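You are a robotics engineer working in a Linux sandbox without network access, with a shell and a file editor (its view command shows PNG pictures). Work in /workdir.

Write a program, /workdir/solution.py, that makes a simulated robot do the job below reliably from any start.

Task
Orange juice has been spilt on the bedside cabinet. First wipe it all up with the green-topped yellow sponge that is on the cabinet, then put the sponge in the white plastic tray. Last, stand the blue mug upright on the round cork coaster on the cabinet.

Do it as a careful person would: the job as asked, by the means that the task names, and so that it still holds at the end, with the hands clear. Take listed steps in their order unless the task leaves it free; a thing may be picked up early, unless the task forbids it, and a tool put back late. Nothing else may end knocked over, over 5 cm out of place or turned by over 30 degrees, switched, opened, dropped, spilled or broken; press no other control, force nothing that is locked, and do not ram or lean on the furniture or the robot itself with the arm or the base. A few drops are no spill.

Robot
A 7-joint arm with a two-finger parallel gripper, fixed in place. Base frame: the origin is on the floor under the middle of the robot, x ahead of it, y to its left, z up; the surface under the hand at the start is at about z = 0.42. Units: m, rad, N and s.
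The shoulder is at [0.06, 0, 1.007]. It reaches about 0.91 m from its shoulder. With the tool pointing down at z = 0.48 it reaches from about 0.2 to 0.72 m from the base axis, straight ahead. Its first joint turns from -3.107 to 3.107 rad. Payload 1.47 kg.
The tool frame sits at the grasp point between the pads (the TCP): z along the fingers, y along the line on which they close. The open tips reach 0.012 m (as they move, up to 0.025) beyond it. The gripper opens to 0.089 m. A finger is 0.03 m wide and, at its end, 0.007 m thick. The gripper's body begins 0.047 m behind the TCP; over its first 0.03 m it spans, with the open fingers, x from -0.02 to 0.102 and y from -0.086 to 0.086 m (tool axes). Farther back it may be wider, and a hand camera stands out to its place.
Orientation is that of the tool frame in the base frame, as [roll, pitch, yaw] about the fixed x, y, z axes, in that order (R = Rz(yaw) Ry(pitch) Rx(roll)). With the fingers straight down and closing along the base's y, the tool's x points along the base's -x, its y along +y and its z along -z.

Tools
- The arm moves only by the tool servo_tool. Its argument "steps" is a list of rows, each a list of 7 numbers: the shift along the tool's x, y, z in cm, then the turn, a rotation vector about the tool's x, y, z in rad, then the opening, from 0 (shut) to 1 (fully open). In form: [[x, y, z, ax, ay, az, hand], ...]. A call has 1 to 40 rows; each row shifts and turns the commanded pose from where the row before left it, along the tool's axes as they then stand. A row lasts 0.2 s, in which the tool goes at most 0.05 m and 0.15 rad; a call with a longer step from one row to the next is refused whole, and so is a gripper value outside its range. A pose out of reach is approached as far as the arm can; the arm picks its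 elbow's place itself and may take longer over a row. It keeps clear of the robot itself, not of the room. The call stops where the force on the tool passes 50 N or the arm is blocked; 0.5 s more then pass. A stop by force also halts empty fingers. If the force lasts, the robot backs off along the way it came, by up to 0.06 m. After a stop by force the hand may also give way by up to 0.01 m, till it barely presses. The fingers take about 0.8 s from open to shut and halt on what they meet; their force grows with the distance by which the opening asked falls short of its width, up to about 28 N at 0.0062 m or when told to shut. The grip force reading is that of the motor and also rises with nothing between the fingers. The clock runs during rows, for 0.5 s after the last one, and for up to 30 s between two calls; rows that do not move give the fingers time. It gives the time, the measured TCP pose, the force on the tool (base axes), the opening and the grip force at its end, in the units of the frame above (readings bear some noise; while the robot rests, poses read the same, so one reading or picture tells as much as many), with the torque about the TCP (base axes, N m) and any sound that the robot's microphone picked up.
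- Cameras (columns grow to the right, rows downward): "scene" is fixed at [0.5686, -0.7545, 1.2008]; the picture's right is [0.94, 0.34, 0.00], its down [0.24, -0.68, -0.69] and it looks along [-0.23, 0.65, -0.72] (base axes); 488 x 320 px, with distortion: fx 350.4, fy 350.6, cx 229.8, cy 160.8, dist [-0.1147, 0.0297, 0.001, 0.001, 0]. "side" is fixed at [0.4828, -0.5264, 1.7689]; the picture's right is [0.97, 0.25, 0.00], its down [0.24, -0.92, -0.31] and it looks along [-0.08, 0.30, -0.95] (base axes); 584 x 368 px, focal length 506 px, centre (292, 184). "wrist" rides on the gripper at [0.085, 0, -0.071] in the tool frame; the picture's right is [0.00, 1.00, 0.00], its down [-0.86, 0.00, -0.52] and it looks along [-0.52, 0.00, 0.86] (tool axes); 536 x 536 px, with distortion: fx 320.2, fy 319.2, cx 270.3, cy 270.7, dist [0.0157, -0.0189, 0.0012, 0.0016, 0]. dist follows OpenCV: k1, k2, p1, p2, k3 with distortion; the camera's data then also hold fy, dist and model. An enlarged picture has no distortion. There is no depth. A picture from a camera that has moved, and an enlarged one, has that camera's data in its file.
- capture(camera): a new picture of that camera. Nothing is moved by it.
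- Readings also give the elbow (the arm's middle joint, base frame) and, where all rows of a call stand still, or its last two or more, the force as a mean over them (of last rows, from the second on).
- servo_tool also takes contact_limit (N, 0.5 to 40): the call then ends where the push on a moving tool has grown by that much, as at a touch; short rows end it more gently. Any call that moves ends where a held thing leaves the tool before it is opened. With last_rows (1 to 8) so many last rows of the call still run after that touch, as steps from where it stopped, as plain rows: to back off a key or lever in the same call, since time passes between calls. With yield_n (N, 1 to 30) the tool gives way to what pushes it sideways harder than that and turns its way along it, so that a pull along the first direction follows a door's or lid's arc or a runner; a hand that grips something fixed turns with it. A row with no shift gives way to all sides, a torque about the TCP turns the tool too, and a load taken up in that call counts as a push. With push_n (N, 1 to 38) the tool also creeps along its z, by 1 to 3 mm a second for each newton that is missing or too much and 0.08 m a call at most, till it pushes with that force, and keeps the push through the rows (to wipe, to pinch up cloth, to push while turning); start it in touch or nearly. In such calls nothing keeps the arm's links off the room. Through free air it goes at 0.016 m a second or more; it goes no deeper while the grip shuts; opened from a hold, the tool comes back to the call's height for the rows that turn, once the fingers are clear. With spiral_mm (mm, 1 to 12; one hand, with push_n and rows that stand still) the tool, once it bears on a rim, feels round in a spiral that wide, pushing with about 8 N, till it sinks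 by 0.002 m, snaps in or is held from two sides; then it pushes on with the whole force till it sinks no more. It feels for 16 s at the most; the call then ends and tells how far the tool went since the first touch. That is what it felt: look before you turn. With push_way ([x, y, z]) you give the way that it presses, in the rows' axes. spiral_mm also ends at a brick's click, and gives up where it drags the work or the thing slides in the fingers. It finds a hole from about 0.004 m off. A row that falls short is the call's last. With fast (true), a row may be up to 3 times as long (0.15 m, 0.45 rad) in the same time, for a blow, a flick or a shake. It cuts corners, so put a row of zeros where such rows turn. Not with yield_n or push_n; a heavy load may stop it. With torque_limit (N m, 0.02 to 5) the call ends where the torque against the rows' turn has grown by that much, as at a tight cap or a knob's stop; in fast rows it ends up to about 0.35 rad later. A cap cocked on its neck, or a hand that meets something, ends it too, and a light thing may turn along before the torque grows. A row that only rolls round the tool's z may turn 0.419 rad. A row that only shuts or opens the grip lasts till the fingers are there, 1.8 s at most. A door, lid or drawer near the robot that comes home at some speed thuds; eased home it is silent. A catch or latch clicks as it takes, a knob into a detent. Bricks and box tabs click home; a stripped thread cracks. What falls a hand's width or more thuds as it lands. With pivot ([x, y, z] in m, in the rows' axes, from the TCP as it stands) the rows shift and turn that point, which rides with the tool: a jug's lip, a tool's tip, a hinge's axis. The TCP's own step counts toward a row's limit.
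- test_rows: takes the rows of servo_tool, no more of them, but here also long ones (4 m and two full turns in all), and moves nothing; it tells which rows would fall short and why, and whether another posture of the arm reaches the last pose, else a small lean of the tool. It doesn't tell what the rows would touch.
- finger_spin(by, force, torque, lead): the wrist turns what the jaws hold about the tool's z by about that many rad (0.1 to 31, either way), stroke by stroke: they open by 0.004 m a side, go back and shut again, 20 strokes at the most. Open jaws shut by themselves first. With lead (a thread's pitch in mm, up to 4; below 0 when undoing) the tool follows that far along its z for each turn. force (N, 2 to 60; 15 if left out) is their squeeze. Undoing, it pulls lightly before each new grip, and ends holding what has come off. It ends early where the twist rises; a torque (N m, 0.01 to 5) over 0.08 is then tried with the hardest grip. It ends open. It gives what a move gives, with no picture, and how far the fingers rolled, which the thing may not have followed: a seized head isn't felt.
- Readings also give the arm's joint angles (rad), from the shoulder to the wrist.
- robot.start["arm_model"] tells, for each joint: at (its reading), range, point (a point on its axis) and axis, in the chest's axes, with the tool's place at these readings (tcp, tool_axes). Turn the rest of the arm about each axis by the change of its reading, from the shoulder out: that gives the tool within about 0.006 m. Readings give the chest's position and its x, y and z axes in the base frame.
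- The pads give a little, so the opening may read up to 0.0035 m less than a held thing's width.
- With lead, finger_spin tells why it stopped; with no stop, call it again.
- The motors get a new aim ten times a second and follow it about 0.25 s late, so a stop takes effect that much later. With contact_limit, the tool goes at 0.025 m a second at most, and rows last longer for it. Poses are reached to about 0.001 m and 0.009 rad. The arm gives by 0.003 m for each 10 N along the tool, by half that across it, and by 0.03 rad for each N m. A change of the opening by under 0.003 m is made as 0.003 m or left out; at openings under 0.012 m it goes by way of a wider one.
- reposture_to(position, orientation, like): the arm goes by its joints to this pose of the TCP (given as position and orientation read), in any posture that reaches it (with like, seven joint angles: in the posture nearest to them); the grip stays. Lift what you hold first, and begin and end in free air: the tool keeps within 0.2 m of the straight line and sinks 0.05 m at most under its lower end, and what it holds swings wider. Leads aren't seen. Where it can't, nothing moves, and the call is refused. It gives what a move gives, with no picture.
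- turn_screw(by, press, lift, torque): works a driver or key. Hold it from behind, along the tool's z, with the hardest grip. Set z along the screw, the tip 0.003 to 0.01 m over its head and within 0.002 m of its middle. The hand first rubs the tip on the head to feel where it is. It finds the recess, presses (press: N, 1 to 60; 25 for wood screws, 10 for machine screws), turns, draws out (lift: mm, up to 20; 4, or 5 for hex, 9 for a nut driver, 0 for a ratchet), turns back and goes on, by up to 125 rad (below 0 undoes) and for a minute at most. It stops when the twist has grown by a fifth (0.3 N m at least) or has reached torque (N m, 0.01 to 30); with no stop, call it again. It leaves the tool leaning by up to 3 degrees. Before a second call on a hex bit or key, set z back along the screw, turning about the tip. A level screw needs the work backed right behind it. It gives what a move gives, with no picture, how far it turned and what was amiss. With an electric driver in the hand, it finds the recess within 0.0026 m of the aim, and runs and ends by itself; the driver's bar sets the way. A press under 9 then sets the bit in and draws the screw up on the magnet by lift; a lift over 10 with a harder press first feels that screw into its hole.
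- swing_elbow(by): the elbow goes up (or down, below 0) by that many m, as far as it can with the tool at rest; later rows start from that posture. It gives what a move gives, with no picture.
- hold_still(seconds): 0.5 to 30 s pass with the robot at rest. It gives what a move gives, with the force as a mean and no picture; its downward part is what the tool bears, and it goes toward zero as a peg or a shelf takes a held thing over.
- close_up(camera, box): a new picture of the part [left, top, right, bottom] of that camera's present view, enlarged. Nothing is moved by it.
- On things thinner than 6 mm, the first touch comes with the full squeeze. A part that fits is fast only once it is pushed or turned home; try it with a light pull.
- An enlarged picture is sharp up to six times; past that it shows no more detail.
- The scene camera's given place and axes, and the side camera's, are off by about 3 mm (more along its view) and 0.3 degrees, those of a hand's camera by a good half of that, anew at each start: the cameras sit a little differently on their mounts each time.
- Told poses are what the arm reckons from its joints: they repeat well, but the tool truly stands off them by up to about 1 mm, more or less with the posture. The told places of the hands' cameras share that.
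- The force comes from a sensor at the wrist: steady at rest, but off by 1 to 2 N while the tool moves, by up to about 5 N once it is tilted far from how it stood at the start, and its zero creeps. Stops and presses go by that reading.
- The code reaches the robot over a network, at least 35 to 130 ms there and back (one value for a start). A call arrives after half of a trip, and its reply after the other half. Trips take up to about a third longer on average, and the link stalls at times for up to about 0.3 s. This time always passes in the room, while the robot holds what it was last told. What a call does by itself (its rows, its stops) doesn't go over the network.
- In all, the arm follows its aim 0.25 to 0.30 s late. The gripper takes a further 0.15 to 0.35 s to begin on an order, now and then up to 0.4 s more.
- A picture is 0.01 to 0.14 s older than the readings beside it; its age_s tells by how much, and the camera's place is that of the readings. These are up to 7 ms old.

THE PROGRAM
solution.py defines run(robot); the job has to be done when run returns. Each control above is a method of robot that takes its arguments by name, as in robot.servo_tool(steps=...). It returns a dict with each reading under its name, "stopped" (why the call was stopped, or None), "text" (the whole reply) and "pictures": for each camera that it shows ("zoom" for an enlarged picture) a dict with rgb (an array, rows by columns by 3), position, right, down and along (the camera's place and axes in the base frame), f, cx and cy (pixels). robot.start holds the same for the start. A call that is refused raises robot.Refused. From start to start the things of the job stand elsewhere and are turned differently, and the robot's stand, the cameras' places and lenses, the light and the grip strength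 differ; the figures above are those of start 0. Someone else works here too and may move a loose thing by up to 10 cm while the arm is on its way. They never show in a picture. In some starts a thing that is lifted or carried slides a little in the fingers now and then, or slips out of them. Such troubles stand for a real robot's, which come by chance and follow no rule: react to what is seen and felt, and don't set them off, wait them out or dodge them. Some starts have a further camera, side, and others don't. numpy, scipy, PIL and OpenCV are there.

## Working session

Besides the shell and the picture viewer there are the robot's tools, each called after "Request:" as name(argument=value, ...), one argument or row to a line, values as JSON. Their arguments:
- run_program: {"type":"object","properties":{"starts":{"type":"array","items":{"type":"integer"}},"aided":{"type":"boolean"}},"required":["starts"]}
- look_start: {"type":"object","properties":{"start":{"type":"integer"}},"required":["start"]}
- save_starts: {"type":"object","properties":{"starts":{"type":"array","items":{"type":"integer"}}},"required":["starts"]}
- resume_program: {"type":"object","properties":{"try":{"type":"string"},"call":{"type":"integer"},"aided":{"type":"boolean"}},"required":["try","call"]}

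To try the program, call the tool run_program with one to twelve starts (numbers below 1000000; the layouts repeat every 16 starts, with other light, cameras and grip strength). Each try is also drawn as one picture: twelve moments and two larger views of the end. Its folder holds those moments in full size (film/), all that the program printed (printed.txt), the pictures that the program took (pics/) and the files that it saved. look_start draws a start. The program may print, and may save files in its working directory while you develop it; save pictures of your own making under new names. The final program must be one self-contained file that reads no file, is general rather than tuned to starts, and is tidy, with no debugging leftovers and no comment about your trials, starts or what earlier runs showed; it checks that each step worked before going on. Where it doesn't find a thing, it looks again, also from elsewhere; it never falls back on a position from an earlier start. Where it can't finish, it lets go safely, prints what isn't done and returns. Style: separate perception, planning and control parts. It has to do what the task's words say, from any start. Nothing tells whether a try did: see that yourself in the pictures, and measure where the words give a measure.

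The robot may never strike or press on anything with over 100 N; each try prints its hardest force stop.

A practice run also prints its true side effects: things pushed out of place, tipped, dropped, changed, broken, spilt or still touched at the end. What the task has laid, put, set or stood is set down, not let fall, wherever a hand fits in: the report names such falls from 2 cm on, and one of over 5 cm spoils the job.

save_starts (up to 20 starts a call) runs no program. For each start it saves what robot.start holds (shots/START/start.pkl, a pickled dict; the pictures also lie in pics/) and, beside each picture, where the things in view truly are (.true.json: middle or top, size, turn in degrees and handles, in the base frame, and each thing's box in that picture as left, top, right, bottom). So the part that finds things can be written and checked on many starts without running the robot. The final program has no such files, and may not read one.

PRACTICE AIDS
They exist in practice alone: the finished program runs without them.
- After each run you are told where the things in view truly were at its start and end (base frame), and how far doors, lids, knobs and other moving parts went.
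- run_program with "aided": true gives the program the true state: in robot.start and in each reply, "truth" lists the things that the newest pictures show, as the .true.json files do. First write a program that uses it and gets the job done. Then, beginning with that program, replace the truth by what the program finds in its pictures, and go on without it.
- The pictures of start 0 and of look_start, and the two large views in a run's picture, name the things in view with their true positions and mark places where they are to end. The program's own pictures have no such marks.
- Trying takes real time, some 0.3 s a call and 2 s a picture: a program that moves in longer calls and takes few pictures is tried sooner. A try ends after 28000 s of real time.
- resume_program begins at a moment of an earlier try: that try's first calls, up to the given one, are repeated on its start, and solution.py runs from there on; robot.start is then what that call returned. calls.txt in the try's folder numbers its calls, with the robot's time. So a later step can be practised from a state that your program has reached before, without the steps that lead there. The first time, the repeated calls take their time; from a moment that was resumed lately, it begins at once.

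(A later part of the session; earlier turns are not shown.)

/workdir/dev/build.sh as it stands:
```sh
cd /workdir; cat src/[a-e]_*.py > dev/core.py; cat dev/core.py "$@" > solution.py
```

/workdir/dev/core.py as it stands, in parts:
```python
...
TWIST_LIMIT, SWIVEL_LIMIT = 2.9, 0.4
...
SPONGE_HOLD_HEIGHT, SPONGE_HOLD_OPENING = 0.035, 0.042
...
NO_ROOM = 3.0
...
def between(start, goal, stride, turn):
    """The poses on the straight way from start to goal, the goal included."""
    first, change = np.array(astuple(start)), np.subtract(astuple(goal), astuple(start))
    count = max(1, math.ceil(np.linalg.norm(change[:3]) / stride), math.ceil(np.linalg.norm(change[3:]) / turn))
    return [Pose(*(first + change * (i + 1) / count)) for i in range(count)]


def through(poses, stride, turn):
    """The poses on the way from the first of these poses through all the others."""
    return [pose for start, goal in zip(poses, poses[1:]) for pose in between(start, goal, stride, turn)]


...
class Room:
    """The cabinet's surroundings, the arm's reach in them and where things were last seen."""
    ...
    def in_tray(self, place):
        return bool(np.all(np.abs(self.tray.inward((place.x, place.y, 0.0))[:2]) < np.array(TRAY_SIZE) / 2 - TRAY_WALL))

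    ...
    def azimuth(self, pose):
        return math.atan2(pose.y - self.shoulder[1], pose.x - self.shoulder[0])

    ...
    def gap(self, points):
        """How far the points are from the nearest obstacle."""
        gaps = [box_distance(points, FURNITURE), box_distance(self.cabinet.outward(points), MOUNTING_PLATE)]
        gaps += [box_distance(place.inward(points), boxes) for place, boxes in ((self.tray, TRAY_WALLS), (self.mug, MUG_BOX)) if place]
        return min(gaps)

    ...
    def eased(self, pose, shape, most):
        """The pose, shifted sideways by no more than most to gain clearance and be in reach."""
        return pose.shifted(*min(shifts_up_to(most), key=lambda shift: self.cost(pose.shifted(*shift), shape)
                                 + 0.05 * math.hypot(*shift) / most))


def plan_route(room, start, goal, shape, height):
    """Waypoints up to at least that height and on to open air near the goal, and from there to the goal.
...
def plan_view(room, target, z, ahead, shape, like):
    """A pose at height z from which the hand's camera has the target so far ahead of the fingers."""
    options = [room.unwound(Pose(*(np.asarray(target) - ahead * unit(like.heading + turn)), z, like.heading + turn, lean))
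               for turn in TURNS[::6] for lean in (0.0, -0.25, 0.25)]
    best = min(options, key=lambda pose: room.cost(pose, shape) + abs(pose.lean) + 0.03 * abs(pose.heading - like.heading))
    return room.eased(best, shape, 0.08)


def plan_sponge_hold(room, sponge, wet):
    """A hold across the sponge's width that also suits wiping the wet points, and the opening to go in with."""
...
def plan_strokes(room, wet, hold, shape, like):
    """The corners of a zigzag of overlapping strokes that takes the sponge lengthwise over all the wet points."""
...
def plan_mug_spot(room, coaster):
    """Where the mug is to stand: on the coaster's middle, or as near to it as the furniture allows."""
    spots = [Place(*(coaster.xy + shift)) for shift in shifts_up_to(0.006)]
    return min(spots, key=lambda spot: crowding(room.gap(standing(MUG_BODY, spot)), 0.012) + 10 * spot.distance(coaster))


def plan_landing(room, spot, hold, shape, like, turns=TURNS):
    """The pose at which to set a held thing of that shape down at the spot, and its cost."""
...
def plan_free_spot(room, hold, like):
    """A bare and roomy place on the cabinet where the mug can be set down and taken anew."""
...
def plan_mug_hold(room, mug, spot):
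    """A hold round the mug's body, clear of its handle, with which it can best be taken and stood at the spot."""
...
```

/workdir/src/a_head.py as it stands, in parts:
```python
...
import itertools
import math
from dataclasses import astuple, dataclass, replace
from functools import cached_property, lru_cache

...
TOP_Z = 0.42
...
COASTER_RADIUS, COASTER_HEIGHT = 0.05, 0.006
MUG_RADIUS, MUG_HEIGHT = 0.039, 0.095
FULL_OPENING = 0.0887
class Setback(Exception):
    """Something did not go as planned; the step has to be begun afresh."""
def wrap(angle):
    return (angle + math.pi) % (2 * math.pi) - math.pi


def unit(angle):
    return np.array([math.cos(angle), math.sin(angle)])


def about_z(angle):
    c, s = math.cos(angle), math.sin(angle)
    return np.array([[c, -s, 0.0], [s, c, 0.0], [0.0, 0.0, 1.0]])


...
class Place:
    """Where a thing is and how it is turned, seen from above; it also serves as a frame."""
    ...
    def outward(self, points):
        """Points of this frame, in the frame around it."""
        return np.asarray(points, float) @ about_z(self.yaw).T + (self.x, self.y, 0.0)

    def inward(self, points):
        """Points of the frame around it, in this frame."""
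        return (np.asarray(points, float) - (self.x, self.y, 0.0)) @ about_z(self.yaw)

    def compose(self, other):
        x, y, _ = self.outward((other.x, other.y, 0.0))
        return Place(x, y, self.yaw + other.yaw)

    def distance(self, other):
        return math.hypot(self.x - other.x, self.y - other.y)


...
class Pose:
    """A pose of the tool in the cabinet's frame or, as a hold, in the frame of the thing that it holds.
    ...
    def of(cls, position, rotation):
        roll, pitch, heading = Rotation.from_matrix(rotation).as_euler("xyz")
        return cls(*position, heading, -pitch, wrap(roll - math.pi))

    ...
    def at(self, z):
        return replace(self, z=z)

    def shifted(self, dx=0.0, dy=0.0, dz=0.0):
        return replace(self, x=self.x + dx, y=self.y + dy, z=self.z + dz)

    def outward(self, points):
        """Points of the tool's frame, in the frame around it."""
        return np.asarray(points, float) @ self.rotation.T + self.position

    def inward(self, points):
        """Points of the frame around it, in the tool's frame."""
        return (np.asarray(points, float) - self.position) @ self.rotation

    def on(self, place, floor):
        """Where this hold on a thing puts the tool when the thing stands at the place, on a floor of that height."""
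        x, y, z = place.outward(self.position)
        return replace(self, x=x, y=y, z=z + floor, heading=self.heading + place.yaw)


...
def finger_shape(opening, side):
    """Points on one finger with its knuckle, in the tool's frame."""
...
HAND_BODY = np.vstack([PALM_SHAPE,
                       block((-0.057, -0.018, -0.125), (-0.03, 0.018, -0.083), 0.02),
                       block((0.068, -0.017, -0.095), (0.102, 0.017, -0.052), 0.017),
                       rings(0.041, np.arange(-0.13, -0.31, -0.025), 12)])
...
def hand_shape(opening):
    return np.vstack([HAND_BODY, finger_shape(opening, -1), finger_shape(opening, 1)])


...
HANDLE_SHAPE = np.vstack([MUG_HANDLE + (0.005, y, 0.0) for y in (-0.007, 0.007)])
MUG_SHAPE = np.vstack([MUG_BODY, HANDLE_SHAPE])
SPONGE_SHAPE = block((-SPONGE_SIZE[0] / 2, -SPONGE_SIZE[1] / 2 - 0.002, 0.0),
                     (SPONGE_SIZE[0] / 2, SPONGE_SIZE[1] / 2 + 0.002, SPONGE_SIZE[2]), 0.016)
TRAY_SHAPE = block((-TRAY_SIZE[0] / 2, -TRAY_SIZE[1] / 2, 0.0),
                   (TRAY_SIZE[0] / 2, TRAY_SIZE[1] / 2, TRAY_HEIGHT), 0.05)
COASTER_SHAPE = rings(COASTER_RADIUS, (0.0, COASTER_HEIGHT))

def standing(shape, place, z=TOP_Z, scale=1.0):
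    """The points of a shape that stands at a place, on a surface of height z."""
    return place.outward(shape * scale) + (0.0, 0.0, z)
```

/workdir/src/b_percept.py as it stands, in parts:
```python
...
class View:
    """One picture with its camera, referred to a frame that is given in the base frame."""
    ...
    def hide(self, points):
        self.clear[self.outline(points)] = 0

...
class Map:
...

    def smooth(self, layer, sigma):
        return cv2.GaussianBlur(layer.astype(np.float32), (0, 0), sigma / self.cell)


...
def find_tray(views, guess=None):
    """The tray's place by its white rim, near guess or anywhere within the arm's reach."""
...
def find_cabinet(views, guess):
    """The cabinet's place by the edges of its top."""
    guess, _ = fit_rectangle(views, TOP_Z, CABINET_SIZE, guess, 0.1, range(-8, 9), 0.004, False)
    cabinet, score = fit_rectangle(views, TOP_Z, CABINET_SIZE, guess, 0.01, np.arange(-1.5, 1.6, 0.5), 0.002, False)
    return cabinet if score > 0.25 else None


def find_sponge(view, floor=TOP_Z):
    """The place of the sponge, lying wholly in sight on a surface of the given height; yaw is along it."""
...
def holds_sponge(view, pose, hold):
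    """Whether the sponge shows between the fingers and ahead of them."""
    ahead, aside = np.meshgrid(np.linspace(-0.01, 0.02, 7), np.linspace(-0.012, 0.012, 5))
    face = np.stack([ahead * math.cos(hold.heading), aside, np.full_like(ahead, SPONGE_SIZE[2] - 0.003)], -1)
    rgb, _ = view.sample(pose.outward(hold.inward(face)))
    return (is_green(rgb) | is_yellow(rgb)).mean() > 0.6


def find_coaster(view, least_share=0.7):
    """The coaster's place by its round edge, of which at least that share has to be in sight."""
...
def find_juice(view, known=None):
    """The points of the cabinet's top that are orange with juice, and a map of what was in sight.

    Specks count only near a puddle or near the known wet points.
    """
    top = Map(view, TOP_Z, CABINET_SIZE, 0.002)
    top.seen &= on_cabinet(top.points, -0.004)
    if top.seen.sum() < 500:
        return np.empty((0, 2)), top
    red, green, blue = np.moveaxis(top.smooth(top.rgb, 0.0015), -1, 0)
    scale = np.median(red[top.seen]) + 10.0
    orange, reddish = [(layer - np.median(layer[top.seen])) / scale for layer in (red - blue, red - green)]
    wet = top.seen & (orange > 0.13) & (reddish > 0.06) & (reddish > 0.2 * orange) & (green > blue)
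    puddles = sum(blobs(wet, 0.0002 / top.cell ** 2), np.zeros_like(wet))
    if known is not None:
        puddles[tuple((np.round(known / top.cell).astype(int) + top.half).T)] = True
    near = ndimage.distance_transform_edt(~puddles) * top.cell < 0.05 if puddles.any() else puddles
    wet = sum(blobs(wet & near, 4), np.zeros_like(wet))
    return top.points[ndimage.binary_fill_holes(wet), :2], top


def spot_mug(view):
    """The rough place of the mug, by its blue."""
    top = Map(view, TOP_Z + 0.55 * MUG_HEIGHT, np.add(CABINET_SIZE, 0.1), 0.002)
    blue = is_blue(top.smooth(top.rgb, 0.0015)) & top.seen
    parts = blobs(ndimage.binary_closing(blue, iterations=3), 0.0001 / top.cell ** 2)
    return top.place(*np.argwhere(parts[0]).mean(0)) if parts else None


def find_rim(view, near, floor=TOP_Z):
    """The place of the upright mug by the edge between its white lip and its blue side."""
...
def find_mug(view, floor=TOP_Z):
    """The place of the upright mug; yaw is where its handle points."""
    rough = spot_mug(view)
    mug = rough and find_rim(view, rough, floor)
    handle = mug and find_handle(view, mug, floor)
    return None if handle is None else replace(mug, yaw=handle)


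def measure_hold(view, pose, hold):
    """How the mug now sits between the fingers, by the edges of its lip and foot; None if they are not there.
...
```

View /workdir/start0/pics/000_scene.png

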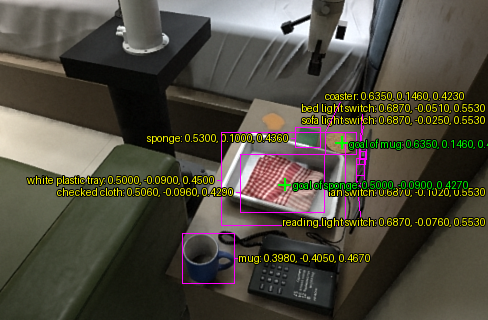

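```bash
cd /workdir && cat runs/011_start6/log.txt | cut -c1-230; cat runs/011_start6/printed.txt | head -20
```

```text
1 t10 move<travel<get_bearings n40 [-0.001 0.261 0.800 h90 l-0.00] o0.0888 g0 F[-0.1, 0.1, 0.3] J[0.5, 0.1, -0.1, 2.4, 0.0, 0.6, -1.2] 
2 t11 move<travel<get_bearings n2 [-0.001 0.261 0.800 h90 l-0.00] o0.0888 g0 F[-0.1, 0.2, 0.2] J[0.5, 0.1, -0.1, 2.4, 0.0, 0.6, -1.2] 
3 look<get_bearings<<module> capture {'camera': 'wrist'}
4 look<get_bearings<<module> capture {'camera': 'wrist'}
5 t16 move<travel<take_sponge n21 [0.043 0.188 0.550 h11 l-0.00] o0.0888 g0 F[0.0, 0.1, 0.2] J[0.3, 1.0, -0.0, 2.1, 0.5, 0.1, -0.3] 
6 look<take_sponge<wipe_up capture {'camera': 'wrist'}
7 t18 move<take_sponge<wipe_up n4 [0.045 0.189 0.500 h11 l-0.00] o0.0888 g0 F[0.1, 0.4, 0.1] J[0.3, 1.1, -0.0, 2.0, 0.5, 0.0, -0.3] 
8 t21 feel<take_sponge<wipe_up n13 [0.045 0.190 0.456 h11 l-0.00] o0.0888 g0 F[-0.2, 0.2, 0.2] J[0.3, 1.3, -0.0, 1.9, 0.4, 0.0, -0.3] 
9 t23 grip<take_sponge<wipe_up n3 [0.045 0.190 0.458 h11 l0.00] o0.0452 g7 F[-0.7, 0.2, 4.9] J[0.3, 1.3, -0.0, 1.9, 0.4, 0.0, -0.3] 
      truth sponge [0.047, 0.19, 0.436] None tilt None
10 t25 move<take_sponge<wipe_up n6 [0.043 0.190 0.532 h11 l-0.00] o0.0444 g6 F[-0.3, 0.3, -0.2] J[0.3, 1.0, -0.0, 2.1, 0.4, 0.1, -0.3] 
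      truth sponge [0.044, 0.19, 0.506] None tilt None
11 look<take_sponge<wipe_up capture {'camera': 'wrist'}
12 t29 move<travel<wipe_up n12 [-0.151 0.213 0.485 h0 l-0.00] o0.0444 g6 F[0.0, 0.4, 0.1] J[0.2, 1.2, 0.3, 2.4, 0.5, -0.6, -0.1] 
      truth sponge [-0.149, 0.213, 0.458] None tilt None
13 t31 feel<wipe_up<<module> n11 [-0.150 0.214 0.463 h0 l-0.00] o0.0448 g7 F[0.0, 0.1, 1.2] J[0.2, 1.3, 0.3, 2.4, 0.5, -0.6, -0.1] stopped in row 8: the force on the tool changed by as much as was asked; the commanded pose now lie
      truth sponge [-0.149, 0.214, 0.437] None tilt None
14 t40 rub<wipe_up<<module> n40 [-0.019 0.257 0.458 h-1 l-0.00] o0.0452 g8 F[-2.4, -2.3, 4.7] J[0.4, 1.2, -0.0, 2.0, -0.3, -0.1, 0.7] 
      truth sponge [-0.018, 0.255, 0.436] None tilt None
15 t49 rub<wipe_up<<module> n40 [-0.128 0.307 0.457 h-0 l-0.00] o0.0452 g8 F[-3.6, -0.3, 5.4] J[0.7, 1.2, -0.0, 2.2, -0.1, -0.3, 0.8] 
      truth sponge [-0.128, 0.306, 0.436] None tilt None
16 t58 rub<wipe_up<<module> n40 [-0.085 0.252 0.458 h-0 l0.01] o0.0452 g8 F[3.0, 0.5, 4.7] J[0.6, 1.2, -0.1, 2.2, -0.2, -0.3, 0.7] 
      truth sponge [-0.081, 0.251, 0.436] None tilt None
17 t66 rub<wipe_up<<module> n40 [-0.024 0.220 0.458 h-0 l-0.00] o0.0452 g7 F[-2.3, -1.7, 4.8] J[0.4, 1.2, -0.1, 2.1, -0.4, -0.2, 0.7] 
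      truth sponge [-0.024, 0.218, 0.436] None tilt None
18 t75 rub<wipe_up<<module> n40 [-0.173 0.285 0.457 h-1 l0.00] o0.0452 g7 F[1.0, -3.1, 5.7] J[0.8, 1.3, -0.1, 2.3, -0.1, -0.4, 0.9] 
      truth sponge [-0.17, 0.283, 0.436] None tilt None
19 t80 rub<wipe_up<<module> n24 [-0.162 0.307 0.457 h-1 l0.01] o0.0452 g8 F[3.2, 0.3, 5.7] J[0.8, 1.2, -0.1, 2.3, -0.1, -0.4, 0.9] 
      truth sponge [-0.158, 0.307, 0.436] None tilt None
20 t84 move<travel<wipe_up n14 [-0.149 0.261 0.698 h-0 l-0.01] o0.0444 g6 F[-0.4, 0.2, 0.0] J[0.6, 0.2, 0.0, 2.8, -0.1, 0.1, 0.7] 
      truth sponge [-0.148, 0.261, 0.671] None tilt None
21 look<wipe_up<<module> capture {'camera': 'wrist'}
22 t88 move<travel<stow_sponge n19 [0.004 -0.002 0.549 h-0 l-0.00] o0.0444 g6 F[-0.2, 0.2, -0.1] J[-0.2, 0.9, -0.0, 2.3, -0.2, -0.0, -0.1] 
      truth sponge [0.005, -0.002, 0.522] None tilt None
23 t90 move<stow_sponge<<module> n3 [0.004 -0.001 0.510 h-0 l-0.01] o0.0444 g6 F[-0.4, 0.4, 0.3] J[-0.2, 1.1, -0.0, 2.2, -0.2, -0.1, -0.1] 
      truth sponge [0.006, -0.002, 0.483] None tilt None
24 t93 feel<stow_sponge<<module> n16 [0.004 -0.002 0.470 h-0 l0.00] o0.0448 g7 F[-0.7, 0.3, 1.8] J[-0.2, 1.2, -0.0, 2.1, -0.2, -0.1, -0.1] stopped in row 12: the force on the tool changed by as much as was asked; the commanded pos
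      truth sponge [0.005, -0.002, 0.445] None tilt None
25 t95 grip<stow_sponge<<module> n3 [0.003 -0.001 0.470 h-0 l0.00] o0.0884 g0 F[-0.4, 0.1, 0.3] J[-0.2, 1.2, -0.0, 2.1, -0.2, -0.1, -0.1] 
26 t97 move<stow_sponge<<module> n7 [0.002 -0.001 0.659 h-0 l0.00] o0.0884 g0 F[-0.4, -0.1, 0.2] J[-0.3, 0.5, 0.1, 2.5, -0.2, 0.2, -0.1] 
27 look<stow_sponge<<module> capture {'camera': 'wrist'}
28 look<stand_mug<<module> capture {'camera': 'scene'}
29 t100 move<travel<search n13 [-0.138 -0.273 0.720 h0 l-0.00] o0.0884 g0 F[-0.3, 0.5, 0.3] J[-1.0, 0.4, 0.0, 2.4, -0.0, 0.4, -0.9] 
30 look<search<stand_mug capture {'camera': 'wrist'}
31 t104 move<travel<stand_mug n13 [-0.127 -0.295 0.570 h-40 l-0.19] o0.0884 g0 F[0.1, 0.1, 0.4] J[-0.8, 0.9, -0.1, 1.9, 0.1, 0.4, -0.3] 
32 look<stand_mug<<module> capture {'camera': 'wrist'}
33 t105 move<stand_mug<<module> n3 [-0.128 -0.294 0.545 h-40 l-0.20] o0.0884 g0 F[-0.2, 0.4, 0.4] J[-0.8, 1.0, -0.1, 1.9, 0.1, 0.4, -0.3] 
34 t109 feel<stand_mug<<module> n15 [-0.128 -0.295 0.491 h-40 l-0.20] o0.0884 g0 F[-0.1, 0.2, 0.2] J[-0.8, 1.2, -0.1, 1.8, 0.1, 0.4, -0.3] 
35 t111 grip<stand_mug<<module> n3 [-0.128 -0.294 0.491 h-40 l-0.20] o0.0772 g22 F[-0.2, 0.6, 0.5] J[-0.8, 1.2, -0.1, 1.8, 0.1, 0.4, -0.3] 
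36 look<stand_mug<<module> capture {'camera': 'wrist'}
37 t114 move<stand_mug<<module> n9 [-0.128 -0.294 0.595 h-40 l-0.21] o0.0772 g22 F[-0.1, 0.2, -2.8] J[-0.8, 0.9, -0.1, 2.0, 0.1, 0.5, -0.3] 
      truth mug [-0.127, -0.314, 0.572] -91.0 tilt 0
38 look<stand_mug<<module> capture {'camera': 'wrist'}
39 t120 move<travel<stand_mug n26 [0.089 0.325 0.594 h-120 l-0.20] o0.0772 g21 F[-0.4, 0.2, -2.8] J[0.6, 0.9, -0.1, 1.9, 0.9, 0.2, 1.8] 
      truth mug [0.073, 0.322, 0.56] -171.0 tilt 3
40 look<stand_mug<<module> capture {'camera': 'wrist'}
41 t122 move<stand_mug<<module> n8 [0.090 0.325 0.536 h-120 l-0.20] o0.0772 g22 F[-0.3, 0.1, -2.8] J[0.5, 1.1, 0.0, 1.8, 0.9, 0.1, 1.7] 
      truth mug [0.073, 0.322, 0.498] -171.0 tilt 4
42 t124 feel<stand_mug<<module> n5 [0.089 0.324 0.521 h-120 l-0.20] o0.0772 g22 F[-0.3, 0.1, -2.9] J[0.5, 1.2, 0.0, 1.8, 0.9, 0.1, 1.7] 
      truth mug [0.072, 0.321, 0.483] -171.0 tilt 4
43 t125 feel<stand_mug<<module> n12 [0.089 0.325 0.513 h-120 l-0.20] o0.0772 g22 F[-0.2, 0.1, -2.9] J[0.5, 1.2, 0.0, 1.7, 0.9, 0.1, 1.7] stopped in row 4: the force on the tool changed by as much as was asked; the commanded pose n
      truth mug [0.072, 0.321, 0.475] -171.0 tilt 3
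44 look<stand_mug<<module> capture {'camera': 'wrist'}
45 t127 grip<stand_mug<<module> n3 [0.089 0.324 0.513 h-120 l-0.20] o0.0888 g0 F[-0.2, 0.1, 0.2] J[0.5, 1.2, 0.0, 1.7, 0.9, 0.1, 1.7] 
      truth mug [0.075, 0.324, 0.473] -172.0 tilt 0
46 t128 move<stand_mug<<module> n6 [0.089 0.325 0.562 h-120 l-0.20] o0.0888 g0 F[-0.3, 0.1, 0.1] J[0.6, 1.0, -0.0, 1.8, 0.9, 0.1, 1.7] 
47 t133 move<travel<stand_mug n21 [0.064 0.367 0.701 h-60 l-0.01] o0.0888 g0 F[-0.4, 0.1, 0.0] J[0.8, 0.7, -0.2, 2.0, 0.3, 0.5, 1.4] 
48 look<stand_mug<<module> capture {'camera': 'wrist'}
```

```bash
cd /workdir && cat dev/probe.py; python3 dev/t3.py 2>&1 | cut -c1-250
```

```text
def run(robot):
    import pickle
    job = Job(robot); job.get_bearings(); arm = job.arm
    out = []
    def snap(tag):
        pics = {}
        for c in ("scene", "side"):
            try: pics[c] = robot.capture(camera=c)["pictures"][c]
            except robot.Refused: pass
        out.append((tag, pics, arm.readings["joint angles"], arm.readings["position"], arm.readings["orientation"]))
        print(tag, np.round(arm.readings["joint angles"], 2).tolist(), np.round(astuple(arm.pose), 3).tolist())
    arm.travel(Pose(0.0, 0.0, 0.62, 0.0)); snap("a")
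    arm.travel(Pose(0.0, 0.2, 0.6, math.radians(-140), -0.4)); snap("b")
    r = robot.test_rows(steps=[[0, 0, 5, 0, 0, 0, 1], [-10, 0, 0, 0, 0, 0, 1]]); print({k: v for k, v in r.items() if k not in ("truth",)})
    r = robot.test_rows(steps=[[0, 0, 5, 0, 0, 0, 1], [-50, 0, 0, 0, 0, 0, 1]]); print({k: v for k, v in r.items() if k not in ("truth",)})
    j = list(arm.readings["joint angles"]); j[6] += j[4]; j[4] = 0.0
    r = robot.reposture_to(position=arm.readings["position"], orientation=arm.readings["orientation"], like=j); arm.readings = r; print(r["text"][:300]); snap("c")
    arm.move(arm.pose.shifted(0.06, 0.06, -0.02)); snap("d")
    pickle.dump((out, robot.start["arm_model"], astuple(arm.room.cabinet)), open("probe.pkl", "wb"))
0 sp h90 l0.00 r0.00 op0.089 cl0.046 | wipe h0 n14 [-0.16  0.21] [-0.03  0.33] | mug h37 l-0.2 d-24 cl0.024 | land h147 tw133 cl0.020 mug0.024 c0.05 [-0.12  0.21] t 0.4 1.1 0.7 0.4
1 sp h90 l0.00 r0.00 op0.089 cl0.046 | wipe h0 n14 [-0.16  0.21] [-0.03  0.33] | mug h-49 l-0.4 d-40 cl0.023 | land h-140 tw-162 cl0.011 mug0.009 c0.44 [-0.09  0.24] t 0.4 1.1 0.6 0.4
2 sp h90 l0.00 r0.00 op0.089 cl0.046 | wipe h0 n14 [-0.16  0.21] [-0.03  0.33] | mug h-45 l-0.3 d-45 cl0.024 | land h165 tw147 cl0.031 mug0.030 c0.02 [-0.06  0.24] t 0.4 1.1 0.7 0.4
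3 sp h90 l0.00 r-0.12 op0.089 cl0.044 | wipe h0 n14 [-0.16  0.21] [-0.03  0.33] | mug h-105 l0.5 d4 cl0.029 | land h25 tw2 cl0.027 mug0.046 c0.01 [-0.12  0.24] t 0.2 1.1 0.3 0.3
4 sp h-5 l0.15 r-0.12 op0.089 cl0.009 | wipe h135 n12 [-0.14  0.18] [-0.02  0.32] | mug h-49 l-0.4 d-40 cl0.023 | land h175 tw149 cl0.014 mug0.011 c0.23 [0.   0.24] t 0.4 1.0 0.7 0.4
5 sp h90 l0.15 r0.00 op0.089 cl0.038 | wipe h180 n14 [-0.16  0.21] [-0.03  0.33] | mug h-4 l-0.2 d-4 cl0.026 | land h-4 tw-34 cl0.025 mug0.072 c0.00 [-0.03  0.21] t 0.4 0.9 0.7 0.3
6 sp h10 l0.00 r-0.12 op0.089 cl0.010 | wipe h0 n14 [-0.16  0.21] [-0.03  0.33] | mug h-45 l-0.3 d-45 cl0.024 | land h-94 tw-121 cl0.025 mug0.051 c0.00 [-0.06  0.24] t 0.3 1.1 0.7 0.4
7 sp h90 l0.00 r0.00 op0.089 cl0.046 | wipe h0 n14 [-0.16  0.21] [-0.03  0.33] | mug h16 l-0.1 d180 cl0.025 | land h16 tw-8 cl0.024 mug0.075 c0.00 [-0.12  0.24] t 0.4 1.0 0.7 0.3
8 sp h19 l0.00 r0.00 op0.089 cl0.017 | wipe h0 n14 [-0.16  0.21] [-0.03  0.33] | mug h-13 l0.0 d180 cl0.028 | land h-42 tw-68 cl0.027 mug0.038 c0.00 [-0.12  0.24] t 0.3 1.1 0.7 0.3
9 sp h90 l0.15 r0.00 op0.089 cl0.038 | wipe h180 n14 [-0.16  0.21] [-0.03  0.33] | mug h-45 l-0.3 d-45 cl0.024 | land h160 tw147 cl0.019 mug0.014 c0.08 [0.   0.24] t 0.4 1.0 0.7 0.4
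10 sp h-6 l0.00 r0.00 op0.089 cl0.005 | wipe h0 n14 [-0.16  0.21] [-0.03  0.33] | mug h-1 l-0.4 d0 cl0.028 | land h-51 tw-75 cl0.025 mug0.084 c0.00 [-0.03  0.24] t 0.4 1.0 0.7 0.3
11 sp h90 l0.00 r0.00 op0.089 cl0.046 | wipe h0 n14 [-0.16  0.21] [-0.03  0.33] | mug h-35 l-0.2 d-49 cl0.014 | land h170 tw149 cl0.013 mug0.016 c0.25 [-0.09  0.24] t 0.4 1.0 0.7 0.4
12 sp h89 l0.00 r0.00 op0.089 cl0.079 | wipe h0 n14 [-0.16  0.21] [-0.03  0.33] | mug h40 l-0.2 d135 cl0.029 | land h166 tw147 cl0.025 mug0.022 c0.02 [-0.12  0.24] t 0.4 1.1 0.6 0.4
13 sp h5 l0.00 r0.00 op0.089 cl0.006 | wipe h0 n14 [-0.16  0.21] [-0.03  0.33] | mug h52 l-0.2 d49 cl0.020 | land h172 tw148 cl0.016 mug0.017 c0.15 [-0.09  0.21] t 0.3 1.1 0.7 0.4
14 sp h90 l0.00 r0.00 op0.089 cl0.046 | wipe h0 n14 [-0.16  0.21] [-0.03  0.33] | mug h-45 l-0.3 d-45 cl0.024 | land h-45 tw-74 cl0.044 mug0.059 c0.00 [-0.06  0.24] t 0.4 0.9 0.7 0.3
15 sp h-2 l0.00 r0.00 op0.080 cl0.001 | wipe h0 n14 [-0.16  0.21] [-0.06  0.33] | mug h17 l-0.1 d0 cl0.026 | land h17 tw-9 cl0.039 mug0.087 c0.00 [-0.09  0.24] t 0.4 0.8 0.7 0.2
```

```bash
cd /workdir && cat > src/d_control.py <<'EOF'

# ======================================================================================
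# Control: the arm, the gripper and the cameras
# ======================================================================================

TRAVEL_Z, CARRY_Z = 0.6, 0.525
ROWS_PER_CALL = 40
WIPE_STRIDE = 0.015


class Arm:
    """Takes the tool through poses of the cabinet's frame, and knows what it holds."""

    def __init__(self, robot):
        self.robot, self.readings = robot, robot.start
        self.room = Room(Place())
        self.asked_opening = FULL_OPENING
        self.thing = self.hold = None

    @property
    def pose(self):
        """The measured pose; its heading tells which way round the wrist is twisted."""
        cabinet, joints = self.room.cabinet, self.readings["joint angles"]
        rotation = about_z(-cabinet.yaw) @ Rotation.from_euler("xyz", self.readings["orientation"]).as_matrix()
        pose = Pose.of(cabinet.inward(self.readings["position"]), rotation)
        twisted = self.room.azimuth(pose) - joints[4] - joints[6]
        return replace(pose, heading=twisted + wrap(pose.heading - twisted))

    @property
    def opening(self):
        return min(self.readings["opening"], FULL_OPENING)

    @property
    def load(self):
        """Points on what the hand holds, in the tool's frame."""
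        return self.hold.inward(self.thing.shape) if self.thing else np.empty((0, 3))

    @property
    def shape(self):
        return np.vstack([hand_shape(self.opening), self.load])

    def raised(self, pose):
        """The pose at the height at which the load passes over all that is on the cabinet."""
        return pose.shifted(dz=CARRY_Z - pose.outward(self.load)[:, 2].min())

    def look(self, camera="wrist"):
        """A new picture, with the hand marked as hiding what is behind it."""
        view, pose = View(self.robot.capture(camera=camera)["pictures"][camera], self.room.cabinet), self.pose
        for side in (-1, 1):
            view.hide(pose.outward(finger_shape(self.opening, side) * (1.3, 1.0, 1.0) + (0, 0, 0.003)))
        if camera != "wrist":
            view.hide(pose.outward(HAND_BODY))
        return view

    def follow(self, start, poses, **options):
        """Run through closely spaced poses, a row for each; gives the reason if the robot stops short."""
        rows = []
        for last, pose in zip([start] + poses, poses):
            shift = last.rotation.T @ (pose.position - last.position)
            turn = Rotation.from_matrix(last.rotation.T @ pose.rotation).as_rotvec()
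            rows.append([float(value) for value in (*(100 * shift), *turn, self.asked_opening / FULL_OPENING)])
        for first in range(0, len(rows), ROWS_PER_CALL):
            self.readings = self.robot.servo_tool(steps=rows[first:first + ROWS_PER_CALL], **options)
            if self.readings["stopped"]:
                return self.readings["stopped"]
        return None

    def move(self, *goals, stride=0.03):
        """Go through free air along straight lines."""
        start = self.pose
        poses = through([start, *goals], stride, 0.13)
        stop = self.follow(start, poses + poses[-1:] * 2)
        if stop:
            raise Setback(f"the arm {stop}")
        if np.abs(self.pose.outward(np.eye(3) * 0.1) - goals[-1].outward(np.eye(3) * 0.1)).max() > 0.012:
            raise Setback("the arm did not get where it was sent")

    def straighten_wrist(self):
        """Where there is room for it, swivel the wrist's housing back towards the shoulder."""
        for _ in range(5):
            joints = list(self.readings["joint angles"])
            swivel = joints[4]
            if abs(swivel) < SWIVEL_LIMIT or self.room.gap(self.pose.outward(self.shape)) < 0.035:
                return
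            change = float(np.clip(swivel, -0.7, 0.7))
            joints[4], joints[6] = swivel - change, float(np.clip(joints[6] + change, -3.05, 3.05))
            try:
                self.readings = self.robot.reposture_to(position=self.readings["position"],
                                                        orientation=self.readings["orientation"], like=joints)
            except self.robot.Refused:
                return
            if self.readings["stopped"]:
                raise Setback(f"the arm {self.readings['stopped']}")
            if abs(self.readings["joint angles"][4]) > abs(swivel) - 0.1:
                return

    def travel(self, goal, height=TRAVEL_Z):
        to_open_air, to_goal = plan_route(self.room, self.pose, goal, self.shape, height)
        self.move(*to_open_air)
        self.straighten_wrist()
        self.move(*to_goal)

    def feel(self, goal, force):
        """Go slowly towards the goal; tells whether something is in the way, felt twice with that force."""
        for _ in range(2):
            start = self.pose
            poses = between(start, replace(goal, heading=start.heading + wrap(goal.heading - start.heading)), 0.004, 0.03)
            if not self.follow(start, poses + poses[-1:], contact_limit=force):
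                return False
        return True

    def grip(self, opening):
        self.asked_opening = opening
        pose = self.pose
        self.follow(pose, [pose] * 3)

    def release(self):
        self.thing = self.hold = None
        self.grip(FULL_OPENING)

    def rub(self, corners, force):
        """Press straight down with a steady force and slide through the given poses."""
        start = self.pose
        poses = through([start] + [pose.at(start.z) for pose in corners], WIPE_STRIDE, 0.1)
        stop = self.follow(start, [start] * 4 + poses + poses[-1:], push_n=force, push_way=(-start.rotation[2]).tolist())
        if stop:
            raise Setback(f"the wiping {stop}")

EOF
cat > src/e_job.py <<'EOF'

# ======================================================================================
# The job
# ======================================================================================

OVERVIEW = Pose(0.0, 0.26, 0.8, math.pi / 2)
# Points of the cabinet to look at in a search, each with the heading to look from.
LOOKOUTS = [((0.0, 0.24), 0.5 * math.pi), ((0.0, 0.0), 0.0), ((-0.06, -0.26), 0.0),
            ((-0.06, -0.24), -0.5 * math.pi), ((0.06, 0.26), 0.0), ((-0.08, 0.26), 0.8 * math.pi)]
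LOOK_Z = 0.71
WIPE_FORCE = 5.0
ATTEMPTS = 8


class Job:
    """The steps of the job.  Each one checks its result, and can be begun afresh after a setback."""

    def __init__(self, robot):
        self.robot, self.arm = robot, Arm(robot)
        self.spill = self.wet = None
        self.sponge_laid = False

    @property
    def room(self):
        return self.arm.room

    # ---------------------------------------------------------------- looking

    def look_at(self, target, ahead=-0.03, heading=None):
        """Go to where the hand's camera has a point of the cabinet well in sight, and take a picture."""
        arm = self.arm
        like = arm.pose if heading is None else replace(arm.pose, heading=heading)
        arm.travel(plan_view(self.room, target, LOOK_Z, 0.05 if arm.thing else ahead, arm.shape, like))
        return arm.look()

    def search(self, name, finder, near=None):
        """Look for a thing near where it is thought to be, and then from one lookout after another."""
        for target, heading in ([(near.xy, None)] if near else []) + LOOKOUTS:
            found = finder(self.look_at(target, heading=heading))
            if found is not None:
                return found
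        raise Setback(f"the {name} is nowhere to be seen")

    def sponge_in(self, view):
        sponge = find_sponge(view)
        return sponge and find_sponge(view, self.room.floor(sponge))

    def mug_in(self, view):
        rough = spot_mug(view)
        return rough and find_mug(view, self.room.floor(rough))

    def juice_in(self, view):
        """The wet points in a view and the map of what is in sight, with the known things left out."""
        arm, room = self.arm, self.room
        for shape, place in ((TRAY_SHAPE * 1.04, room.tray), (COASTER_SHAPE * 1.15, room.coaster), (SPONGE_SHAPE * 1.15, room.sponge)):
            if place:
                view.hide(standing(shape, place))
        if arm.thing:
            view.hide(arm.pose.outward(arm.load * 1.2))
        return find_juice(view, self.spill)

    def get_bearings(self):
        """Find the cabinet, by way of the tray that stands in its middle, and then what is on it."""
        arm = self.arm
        arm.room = Room(Place())
        tray = find_tray([arm.look(camera) for camera in self.robot.start["pictures"]])
        if tray is None:
            arm.move(replace(arm.pose, z=OVERVIEW.z, heading=wrap(arm.pose.heading + 0.7)))
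            raise Setback("the tray is nowhere to be seen")
        arm.room = Room(tray if unit(tray.yaw) @ tray.xy > 0 else replace(tray, yaw=wrap(tray.yaw + math.pi)))
        arm.travel(OVERVIEW)
        cabinet = find_cabinet([arm.look()], Place()) or self.search("cabinet", lambda view: find_cabinet([view], Place()))
        room = arm.room = Room(self.room.cabinet.compose(cabinet))
        view = arm.look()
        room.tray = find_tray([view], Place()) or self.search("tray", lambda view: find_tray([view], Place()))
        room.coaster = find_coaster(view) or self.search("coaster", find_coaster)
        room.sponge, room.mug = self.sponge_in(view), self.mug_in(view)

        def spill_in(view):
            wet = self.juice_in(view)[0]
            return wet if len(wet) else None

        spill = spill_in(view)
        self.spill = self.wet = self.search("spill", spill_in) if spill is None else spill

    # ---------------------------------------------------------------- taking and setting down

    def close_in(self, thing, place, hold, stages, refind):
        """Lower the open fingers round a thing, and look at it anew from each stage above the hold."""
        arm, planned, floor = self.arm, place, self.room.floor(place)
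        arm.travel(hold.on(place, floor).shifted(dz=stages[0]))
        for stage in (*stages[1:], 0.0):
            place = refind(arm.look())
            if place is None or place.distance(planned) > 0.008 or abs(place.yaw - planned.yaw) > 0.12:
                raise Setback(f"the {thing.name} is not where it was")
            if arm.feel(hold.on(place, floor).shifted(dz=stage), 4.0):
                raise Setback(f"the fingers met something at the {thing.name}")

    def check_hold(self, view):
        """Make sure that the thing is still in the hand, and note how it sits there."""
        arm = self.arm
        thing = arm.thing
        if not (holds_sponge(view, arm.pose, arm.hold) if thing is SPONGE else abs(arm.opening - 2 * MUG_RADIUS) < 0.006):
            arm.release()
            raise Setback(f"the {thing.name} is not in the hand")
        hold = measure_hold(view, arm.pose, arm.hold) if thing is MUG else None
        if hold and np.abs(hold.position - arm.hold.position).max() > 0.0035:
            arm.hold = hold

    def hover(self, spot):
        """Carry the load to above the spot; gives the view from there."""
        arm = self.arm
        landing, cost = plan_landing(self.room, spot, arm.hold, arm.thing.bulges, arm.pose)
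        goal = self.room.eased(arm.raised(landing), arm.shape, 0.03)
        arm.travel(goal, goal.z)
        view = arm.look()
        self.check_hold(view)
        return view

    def set_down(self, spot):
        """Lower the load from where it hovers until it stands on the spot, let go and rise."""
        arm, room = self.arm, self.room
        for stage, leeway in ((0.045, 0.01), (0.02, 0.003), (-0.015, 0.0)):
            landing, cost = plan_landing(room, spot, arm.hold, arm.thing.bulges, arm.pose, np.radians((-5, 0, 5)))
            if cost > NO_ROOM:
                raise Setback(f"there is no room to set the {arm.thing.name} down")
            goal = landing.shifted(dz=stage)
            touched = arm.feel(room.eased(goal, arm.shape, leeway) if leeway else goal, arm.thing.touch)
            self.check_hold(arm.look())
            if touched:
                break
        if not touched or arm.pose.outward(arm.load)[:, 2].min() > room.floor(spot) + arm.thing.sag:
            raise Setback(f"the {arm.thing.name} did not come down on its place")
        arm.release()
        if arm.feel(arm.pose.shifted(dz=0.05), 6.0):
            raise Setback("the fingers are caught")

    # ---------------------------------------------------------------- the sponge

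    def take_sponge(self):
        arm, room = self.arm, self.room
        sponge = room.sponge = self.search("sponge", self.sponge_in, room.sponge)
        hold, opening = plan_sponge_hold(room, sponge, self.wet)

        def refind(view):
            seen = self.sponge_in(view)
            return seen and replace(seen, yaw=sponge.yaw + wrap(2 * (seen.yaw - sponge.yaw)) / 2)

        arm.asked_opening = opening
        self.close_in(SPONGE, sponge, hold, (0.095, 0.045), refind)
        arm.grip(SPONGE_HOLD_OPENING)
        arm.thing, arm.hold, room.sponge = SPONGE, replace(hold, y=0.0, roll=0.0), None
        pose = arm.pose
        arm.move(pose.shifted(dz=0.04), replace(pose, z=pose.z + 0.08, roll=0.0), stride=0.02)
        self.check_hold(arm.look())

    def juice_left(self):
        """The points that are still wet, once every part of the spill has been in sight."""
        unseen, wet = self.spill, []
        for heading in (None, 0.5 * math.pi, 0.0, math.pi):
            points, top = self.juice_in(self.look_at((unseen.min(0) + unseen.max(0)) / 2, heading=heading))
            wet.append(points)
            unseen = unseen[~top.seen[top.cells(unseen)]]
            if len(unseen) < 0.01 * len(self.spill):
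                return np.vstack(wet)
        raise Setback("a part of the spill is out of sight")

    def wipe_up(self):
        arm = self.arm
        if not arm.thing:
            self.take_sponge()
        corners = plan_strokes(self.room, self.wet, arm.hold, arm.shape, arm.pose)
        arm.travel(corners[0].shifted(dz=0.035), CARRY_Z + SPONGE_HOLD_HEIGHT)
        self.check_hold(arm.look())
        if not arm.feel(corners[0].shifted(dz=-0.01), SPONGE.touch):
            raise Setback("the sponge did not come down on the cabinet")
        arm.rub(corners[1:] + corners[-2::-1] + corners[1:], WIPE_FORCE)
        wet = self.juice_left()
        if len(wet):
            self.wet, self.spill = wet, np.vstack([self.spill, wet])
            raise Setback("some juice is left")
        self.wet = None

    def stow_sponge(self):
        arm, room = self.arm, self.room
        if not self.sponge_laid:
            if not arm.thing:
                self.take_sponge()
            self.hover(room.tray)
            planned = room.tray
            room.tray = find_tray([arm.look("scene")], planned) or self.search("tray", lambda view: find_tray([view], planned))
            if room.tray.distance(planned) > 0.015 or arm.pose.z > TRAVEL_Z:
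                self.hover(room.tray)
            self.set_down(room.tray)
            self.sponge_laid = True
        room.sponge = self.search("sponge", self.sponge_in, room.tray)
        if not room.in_tray(room.sponge):
            self.sponge_laid = False
            raise Setback("the sponge is not in the tray")

    # ---------------------------------------------------------------- the mug

    def take_mug(self, mug):
        arm, room = self.arm, self.room
        floor, room.mug = room.floor(mug), None
        hold = plan_mug_hold(room, mug, plan_mug_spot(room, room.coaster))

        def refind(view):
            seen = find_rim(view, mug, floor)
            return seen and replace(seen, yaw=mug.yaw)

        self.close_in(MUG, mug, hold, (0.09, 0.055), refind)
        arm.grip(0.0)
        arm.thing, arm.hold = MUG, hold
        self.check_hold(arm.look())
        arm.move(arm.raised(arm.pose), stride=0.015)
        self.check_hold(arm.look())

    def stand_mug(self):
        arm, room = self.arm, self.room
        if not arm.thing:
            mug = self.search("mug", self.mug_in, spot_mug(arm.look("scene")))
            self.take_mug(mug)
        planned = room.coaster
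        view = self.hover(plan_mug_spot(room, planned))
        room.coaster = find_coaster(view, 0.3) or find_coaster(arm.look("scene"), 0.5) or planned
        spot = plan_mug_spot(room, room.coaster)
        if room.coaster.distance(planned) > 0.012:
            self.hover(spot)
        self.set_down(spot)
        view = self.look_at(spot.xy)
        mug, coaster = find_rim(view, spot, room.floor(spot)), find_coaster(view, 0.3) or room.coaster
        if mug is None or mug.distance(coaster) > COASTER_RADIUS - MUG_RADIUS + 0.002:
            room.coaster = coaster
            raise Setback("the mug does not stand on the coaster")

    # ---------------------------------------------------------------- setbacks

    def recover(self):
        """Rise into free air, and see whether the hand still holds its load."""
        arm = self.arm
        with suppress(Setback):
            if arm.thing:
                self.check_hold(arm.look())
        if arm.pose.z < TRAVEL_Z - 0.02:
            arm.feel(arm.pose.at(TRAVEL_Z - 0.02), 8.0)

    def persist(self, step):
        """Run a step until it has worked; tells whether it has."""
        for _ in range(ATTEMPTS):
            try:
                step()
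                return True
            except (Setback, self.robot.Refused) as setback:
                print("Setback:", setback)
                self.recover()
        return False

    def let_go(self):
        """Set down what the hand holds: on a free place if that works, else on what is below it."""
        arm = self.arm
        with suppress(Setback, self.robot.Refused):
            if arm.thing:
                spot = plan_free_spot(self.room, arm.hold, arm.pose)
                self.hover(spot)
                self.set_down(spot)
        if arm.thing:
            arm.feel(arm.pose.at(TOP_Z + 0.02), arm.thing.touch)
            arm.release()
        self.recover()


def run(robot):
    job = Job(robot)
    steps = [("finding the things", job.get_bearings), ("wiping up the juice", job.wipe_up),
             ("putting the sponge in the tray", job.stow_sponge), ("standing the mug on the coaster", job.stand_mug)]
    for index, (_, step) in enumerate(steps):
        if not job.persist(step):
            job.let_go()
            print("Not done:", "; ".join(name for name, _ in steps[index:]))
            return
    print("Done: the juice is wiped up, the sponge is in the tray and the mug stands on the coaster.")
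EOF
python3 - <<'EOF'
import re
p='/workdir/src/a_head.py'; s=open(p).read()
s=s.replace("import math\nfrom dataclasses","import math\nfrom contextlib import suppress\nfrom dataclasses")
s=s.replace('''

def standing(shape, place''','''

@dataclass(frozen=True, eq=False)
class Thing:
    """A thing to carry."""
    name: str
    shape: np.ndarray
    bulges: np.ndarray  # the points that take up other room as it is turned
    touch: float  # the force that tells that it has come down, in N
    sag: float  # how far it may hang below where it is thought to


SPONGE = Thing("sponge", SPONGE_SHAPE, SPONGE_SHAPE, 2.0, 0.03)
MUG = Thing("mug", MUG_SHAPE, HANDLE_SHAPE, 3.0, 0.009)


def standing(shape, place''')
open(p,'w').write(s)
p='/workdir/src/b_percept.py'; s=open(p).read()
s=s.replace('''    def smooth(self, layer, sigma):''','''    def cells(self, xy):
        """The rows and columns of points."""
        local = self.middle.inward(np.column_stack([xy, np.zeros(len(xy))]))[:, :2]
        return tuple((np.round(local / self.cell).astype(int) + self.half).T)

    def smooth(self, layer, sigma):''')
s=s.replace("puddles[tuple((np.round(known / top.cell).astype(int) + top.half).T)] = True","puddles[top.cells(known)] = True")
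open(p,'w').write(s)
EOF
python3 - <<'EOF'
import pickle
s=pickle.load(open('/workdir/shots/0/start.pkl','rb')); print(s.keys()); m=s['arm_model']; print(m.keys()); print(m['point'],m['axis'])
EOF
cat dev/t5.py
```

```text
dict_keys(['stopped', 'text', 'time', 'position', 'orientation', 'ft_force', 'torque', 'opening', 'grasp_force', 'joint angles', 'elbow', 'chest position', 'chest axes', 'pictures', 'arm_model'])
dict_keys(['at', 'range', 'point', 'axis', 'slides', 'tcp', 'tool_axes'])
[[0.06, 0.0, 0.0], [0.06, 0.0, 0.0], [0.2116, -0.0622, 0.2429], [0.2561, -0.0487, 0.2186], [0.4561, 0.0638, -0.0473], [0.4561, 0.0638, -0.0473], [0.513, 0.1141, -0.1443]] [[0.0, 0.0, 1.0], [0.3795, 0.9252, 0.0], [0.5174, -0.2122, 0.829], [-0.1144, 0.9429, 0.3128], [0.3757, 0.3326, -0.865], [-0.6632, 0.7485, -0.0003], [0.0001, -0.0002, -1.0]]
import sys,time,glob; sys.path.insert(0,'dev')
from geo import *; from core import *
def poseof(st,cab):
    return Pose.of(cab.inward(st['position']),about_z(-cab.yaw)@Rotation.from_euler('xyz',st['orientation']).as_matrix())
tiles=[]
for r,ns in (('010_start0',(37,44)),('011_start1',(35,39)),('011_start3',(34,42)),('011_start5',(38,42))):
    L=pickle.load(open(f'runs/{r}/looks.pkl','rb')); hold=None
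    for n,who,p,t,st,c in L:
        if n not in ns: continue
        cab=Place(*c); v=View(p['wrist'],cab); pose=poseof(st,cab); m=[x for x in t if x['name']=='mug'][0]
        if hold is None: hold=Pose(0,0,0.07,wrap(pose.heading+cab.yaw-np.radians(m['yaw'])),pose.lean)
        h=measure_hold(v,pose,hold) or hold
        im=(255*(v.rgb/255)**0.7).astype(np.uint8)[:,:,::-1].copy()
        for P in (rings(MUG_RADIUS,(0.002,),48),rings(MUG_RADIUS,(MUG_HEIGHT,),48),MUG_HANDLE):
            for u in v.project(pose.outward(h.inward(P))): cv2.circle(im,(int(u[0]),int(u[1])),2,(0,0,255),-1)
        tiles.append(cv2.resize(im,(400,400),interpolation=cv2.INTER_AREA))
cv2.imwrite('dev/o.png',np.vstack([np.hstack(tiles[i:i+4]) for i in (0,4)]))
```

```bash
cd /workdir && cat > dev/log.py <<'EOF'


# ---- development logging ----
_run = run
_LOG = []
def _print(*a): _LOG.append(' '.join(str(x) for x in a))
import builtins
def print(*a):
    _print("PRINT", *a); builtins.print(*[str(x)[:130] for x in a])
def _fk(model, q, chest=(0,0,1.007)):
    P=np.array(model['point'],float)+chest; A=np.array(model['axis'],float)
    for i in range(7):
        R=Rotation.from_rotvec(A[i]*(q[i]-model['at'][i])).as_matrix()
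        P[i+1:]=(P[i+1:]-P[i])@R.T+P[i]; A[i+1:]=A[i+1:]@R.T
    return P,A
def _wrist_gap(model, q, room):
    P,A=_fk(model,q); a=A[5]; u=A[4]; v=np.cross(a,u)
    pts=np.array([P[5]+a*t+0.045*(math.cos(k)*u+math.sin(k)*v) for t in (-0.078,-0.01,0.055) for k in np.arange(8)*math.pi/4])
    return room.gap(room.cabinet.inward(pts))
class _Spy:
    def __init__(self, robot):
        self._r = robot; self.start = robot.start; self.Refused = robot.Refused; self.n = 0; self.pics = []; self.seen = {}
        self.note(robot.start)
    def note(self, r):
        for t in r.get("truth") or []:
            c = t.get("centre") or t.get("top")
            if c is None: continue
            o = self.seen.get(t["name"])
            if o is None or np.linalg.norm(np.subtract(o, c)) > 0.004:
                if o is not None:
                    a = _JOB[0].arm; rel = a.pose.inward(a.room.cabinet.inward(c))
                    held = a.thing is not None and a.thing.name == t["name"]
                    _print("      truth" if held else "      MOVED", t["name"], np.round(a.room.cabinet.inward(c), 3).tolist(), t.get("yaw"), "tilt", t.get("tilt"))
                self.seen[t["name"]] = c
    def __getattr__(self, name):
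        f = getattr(self._r, name)
        def g(**k):
            import inspect
            st = [x.function for x in inspect.stack()[1:8] if x.function not in ("follow", "run", "g", "persist", "<module>", "<listcomp>")]
            who = "<".join(st[:3])
            try: r = f(**k)
            except self.Refused as e:
                _print("REFUSED", who, name, str(e)[:200]); raise
            self.n += 1
            if "position" in r:
                a = _JOB[0].arm; old = a.readings; a.readings = r; p = a.pose; a.readings = old
                w = _wrist_gap(self.start["arm_model"], r["joint angles"], a.room)
                _print(f"{self.n} t{r['time']:.0f} {who} n{len(k.get('steps', []))} [{p.x:.3f} {p.y:.3f} {p.z:.3f} h{math.degrees(p.heading):.0f} l{p.lean:.2f}] o{r['opening']:.4f} g{r['grasp_force']:.0f} F{np.round(r['ft_force'], 1).tolist()} J{np.round(r['joint angles'], 1).tolist()} W{w:.3f}", (r["stopped"] or "")[:70])
                if "short" in r["text"] or "sound" in r["text"] or "heard" in r["text"]: _print("     TEXT", r["text"][:600].replace("\n", " | "))
            else:
                a = _JOB[0].arm
                _print(f"{self.n} {who} {k.get('camera')}", "" if a.hold is None else "hold " + str(np.round(astuple(a.hold), 3).tolist()))
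                if r.get("pictures"): self.pics.append((self.n, who, r["pictures"], r.get("truth"), {x: y for x, y in a.readings.items() if x not in ("truth", "pictures")}, astuple(a.room.cabinet), None if a.hold is None else astuple(a.hold)))
            self.note(r)
            return r
        return g
_JOB = []
_init = Job.__init__
def _i(self, robot): _init(self, robot); _JOB[:] = [self]
Job.__init__ = _i
def run(robot):
    import pickle
    spy = _Spy(robot)
    try: _run(spy)
    finally:
        pickle.dump(spy.pics, open("looks.pkl", "wb")); open("log.txt", "w").write("\n".join(_LOG) + "\n")
EOF
sh dev/build.sh dev/log.py && python3 -c "import solution" && python3 -m pyflakes dev/core.py 2>/dev/null; df -h /workdir | tail -1; du -sh runs
```

```text
/dev/vda        252G  1.7G   80G   3% /
231M	runs
```

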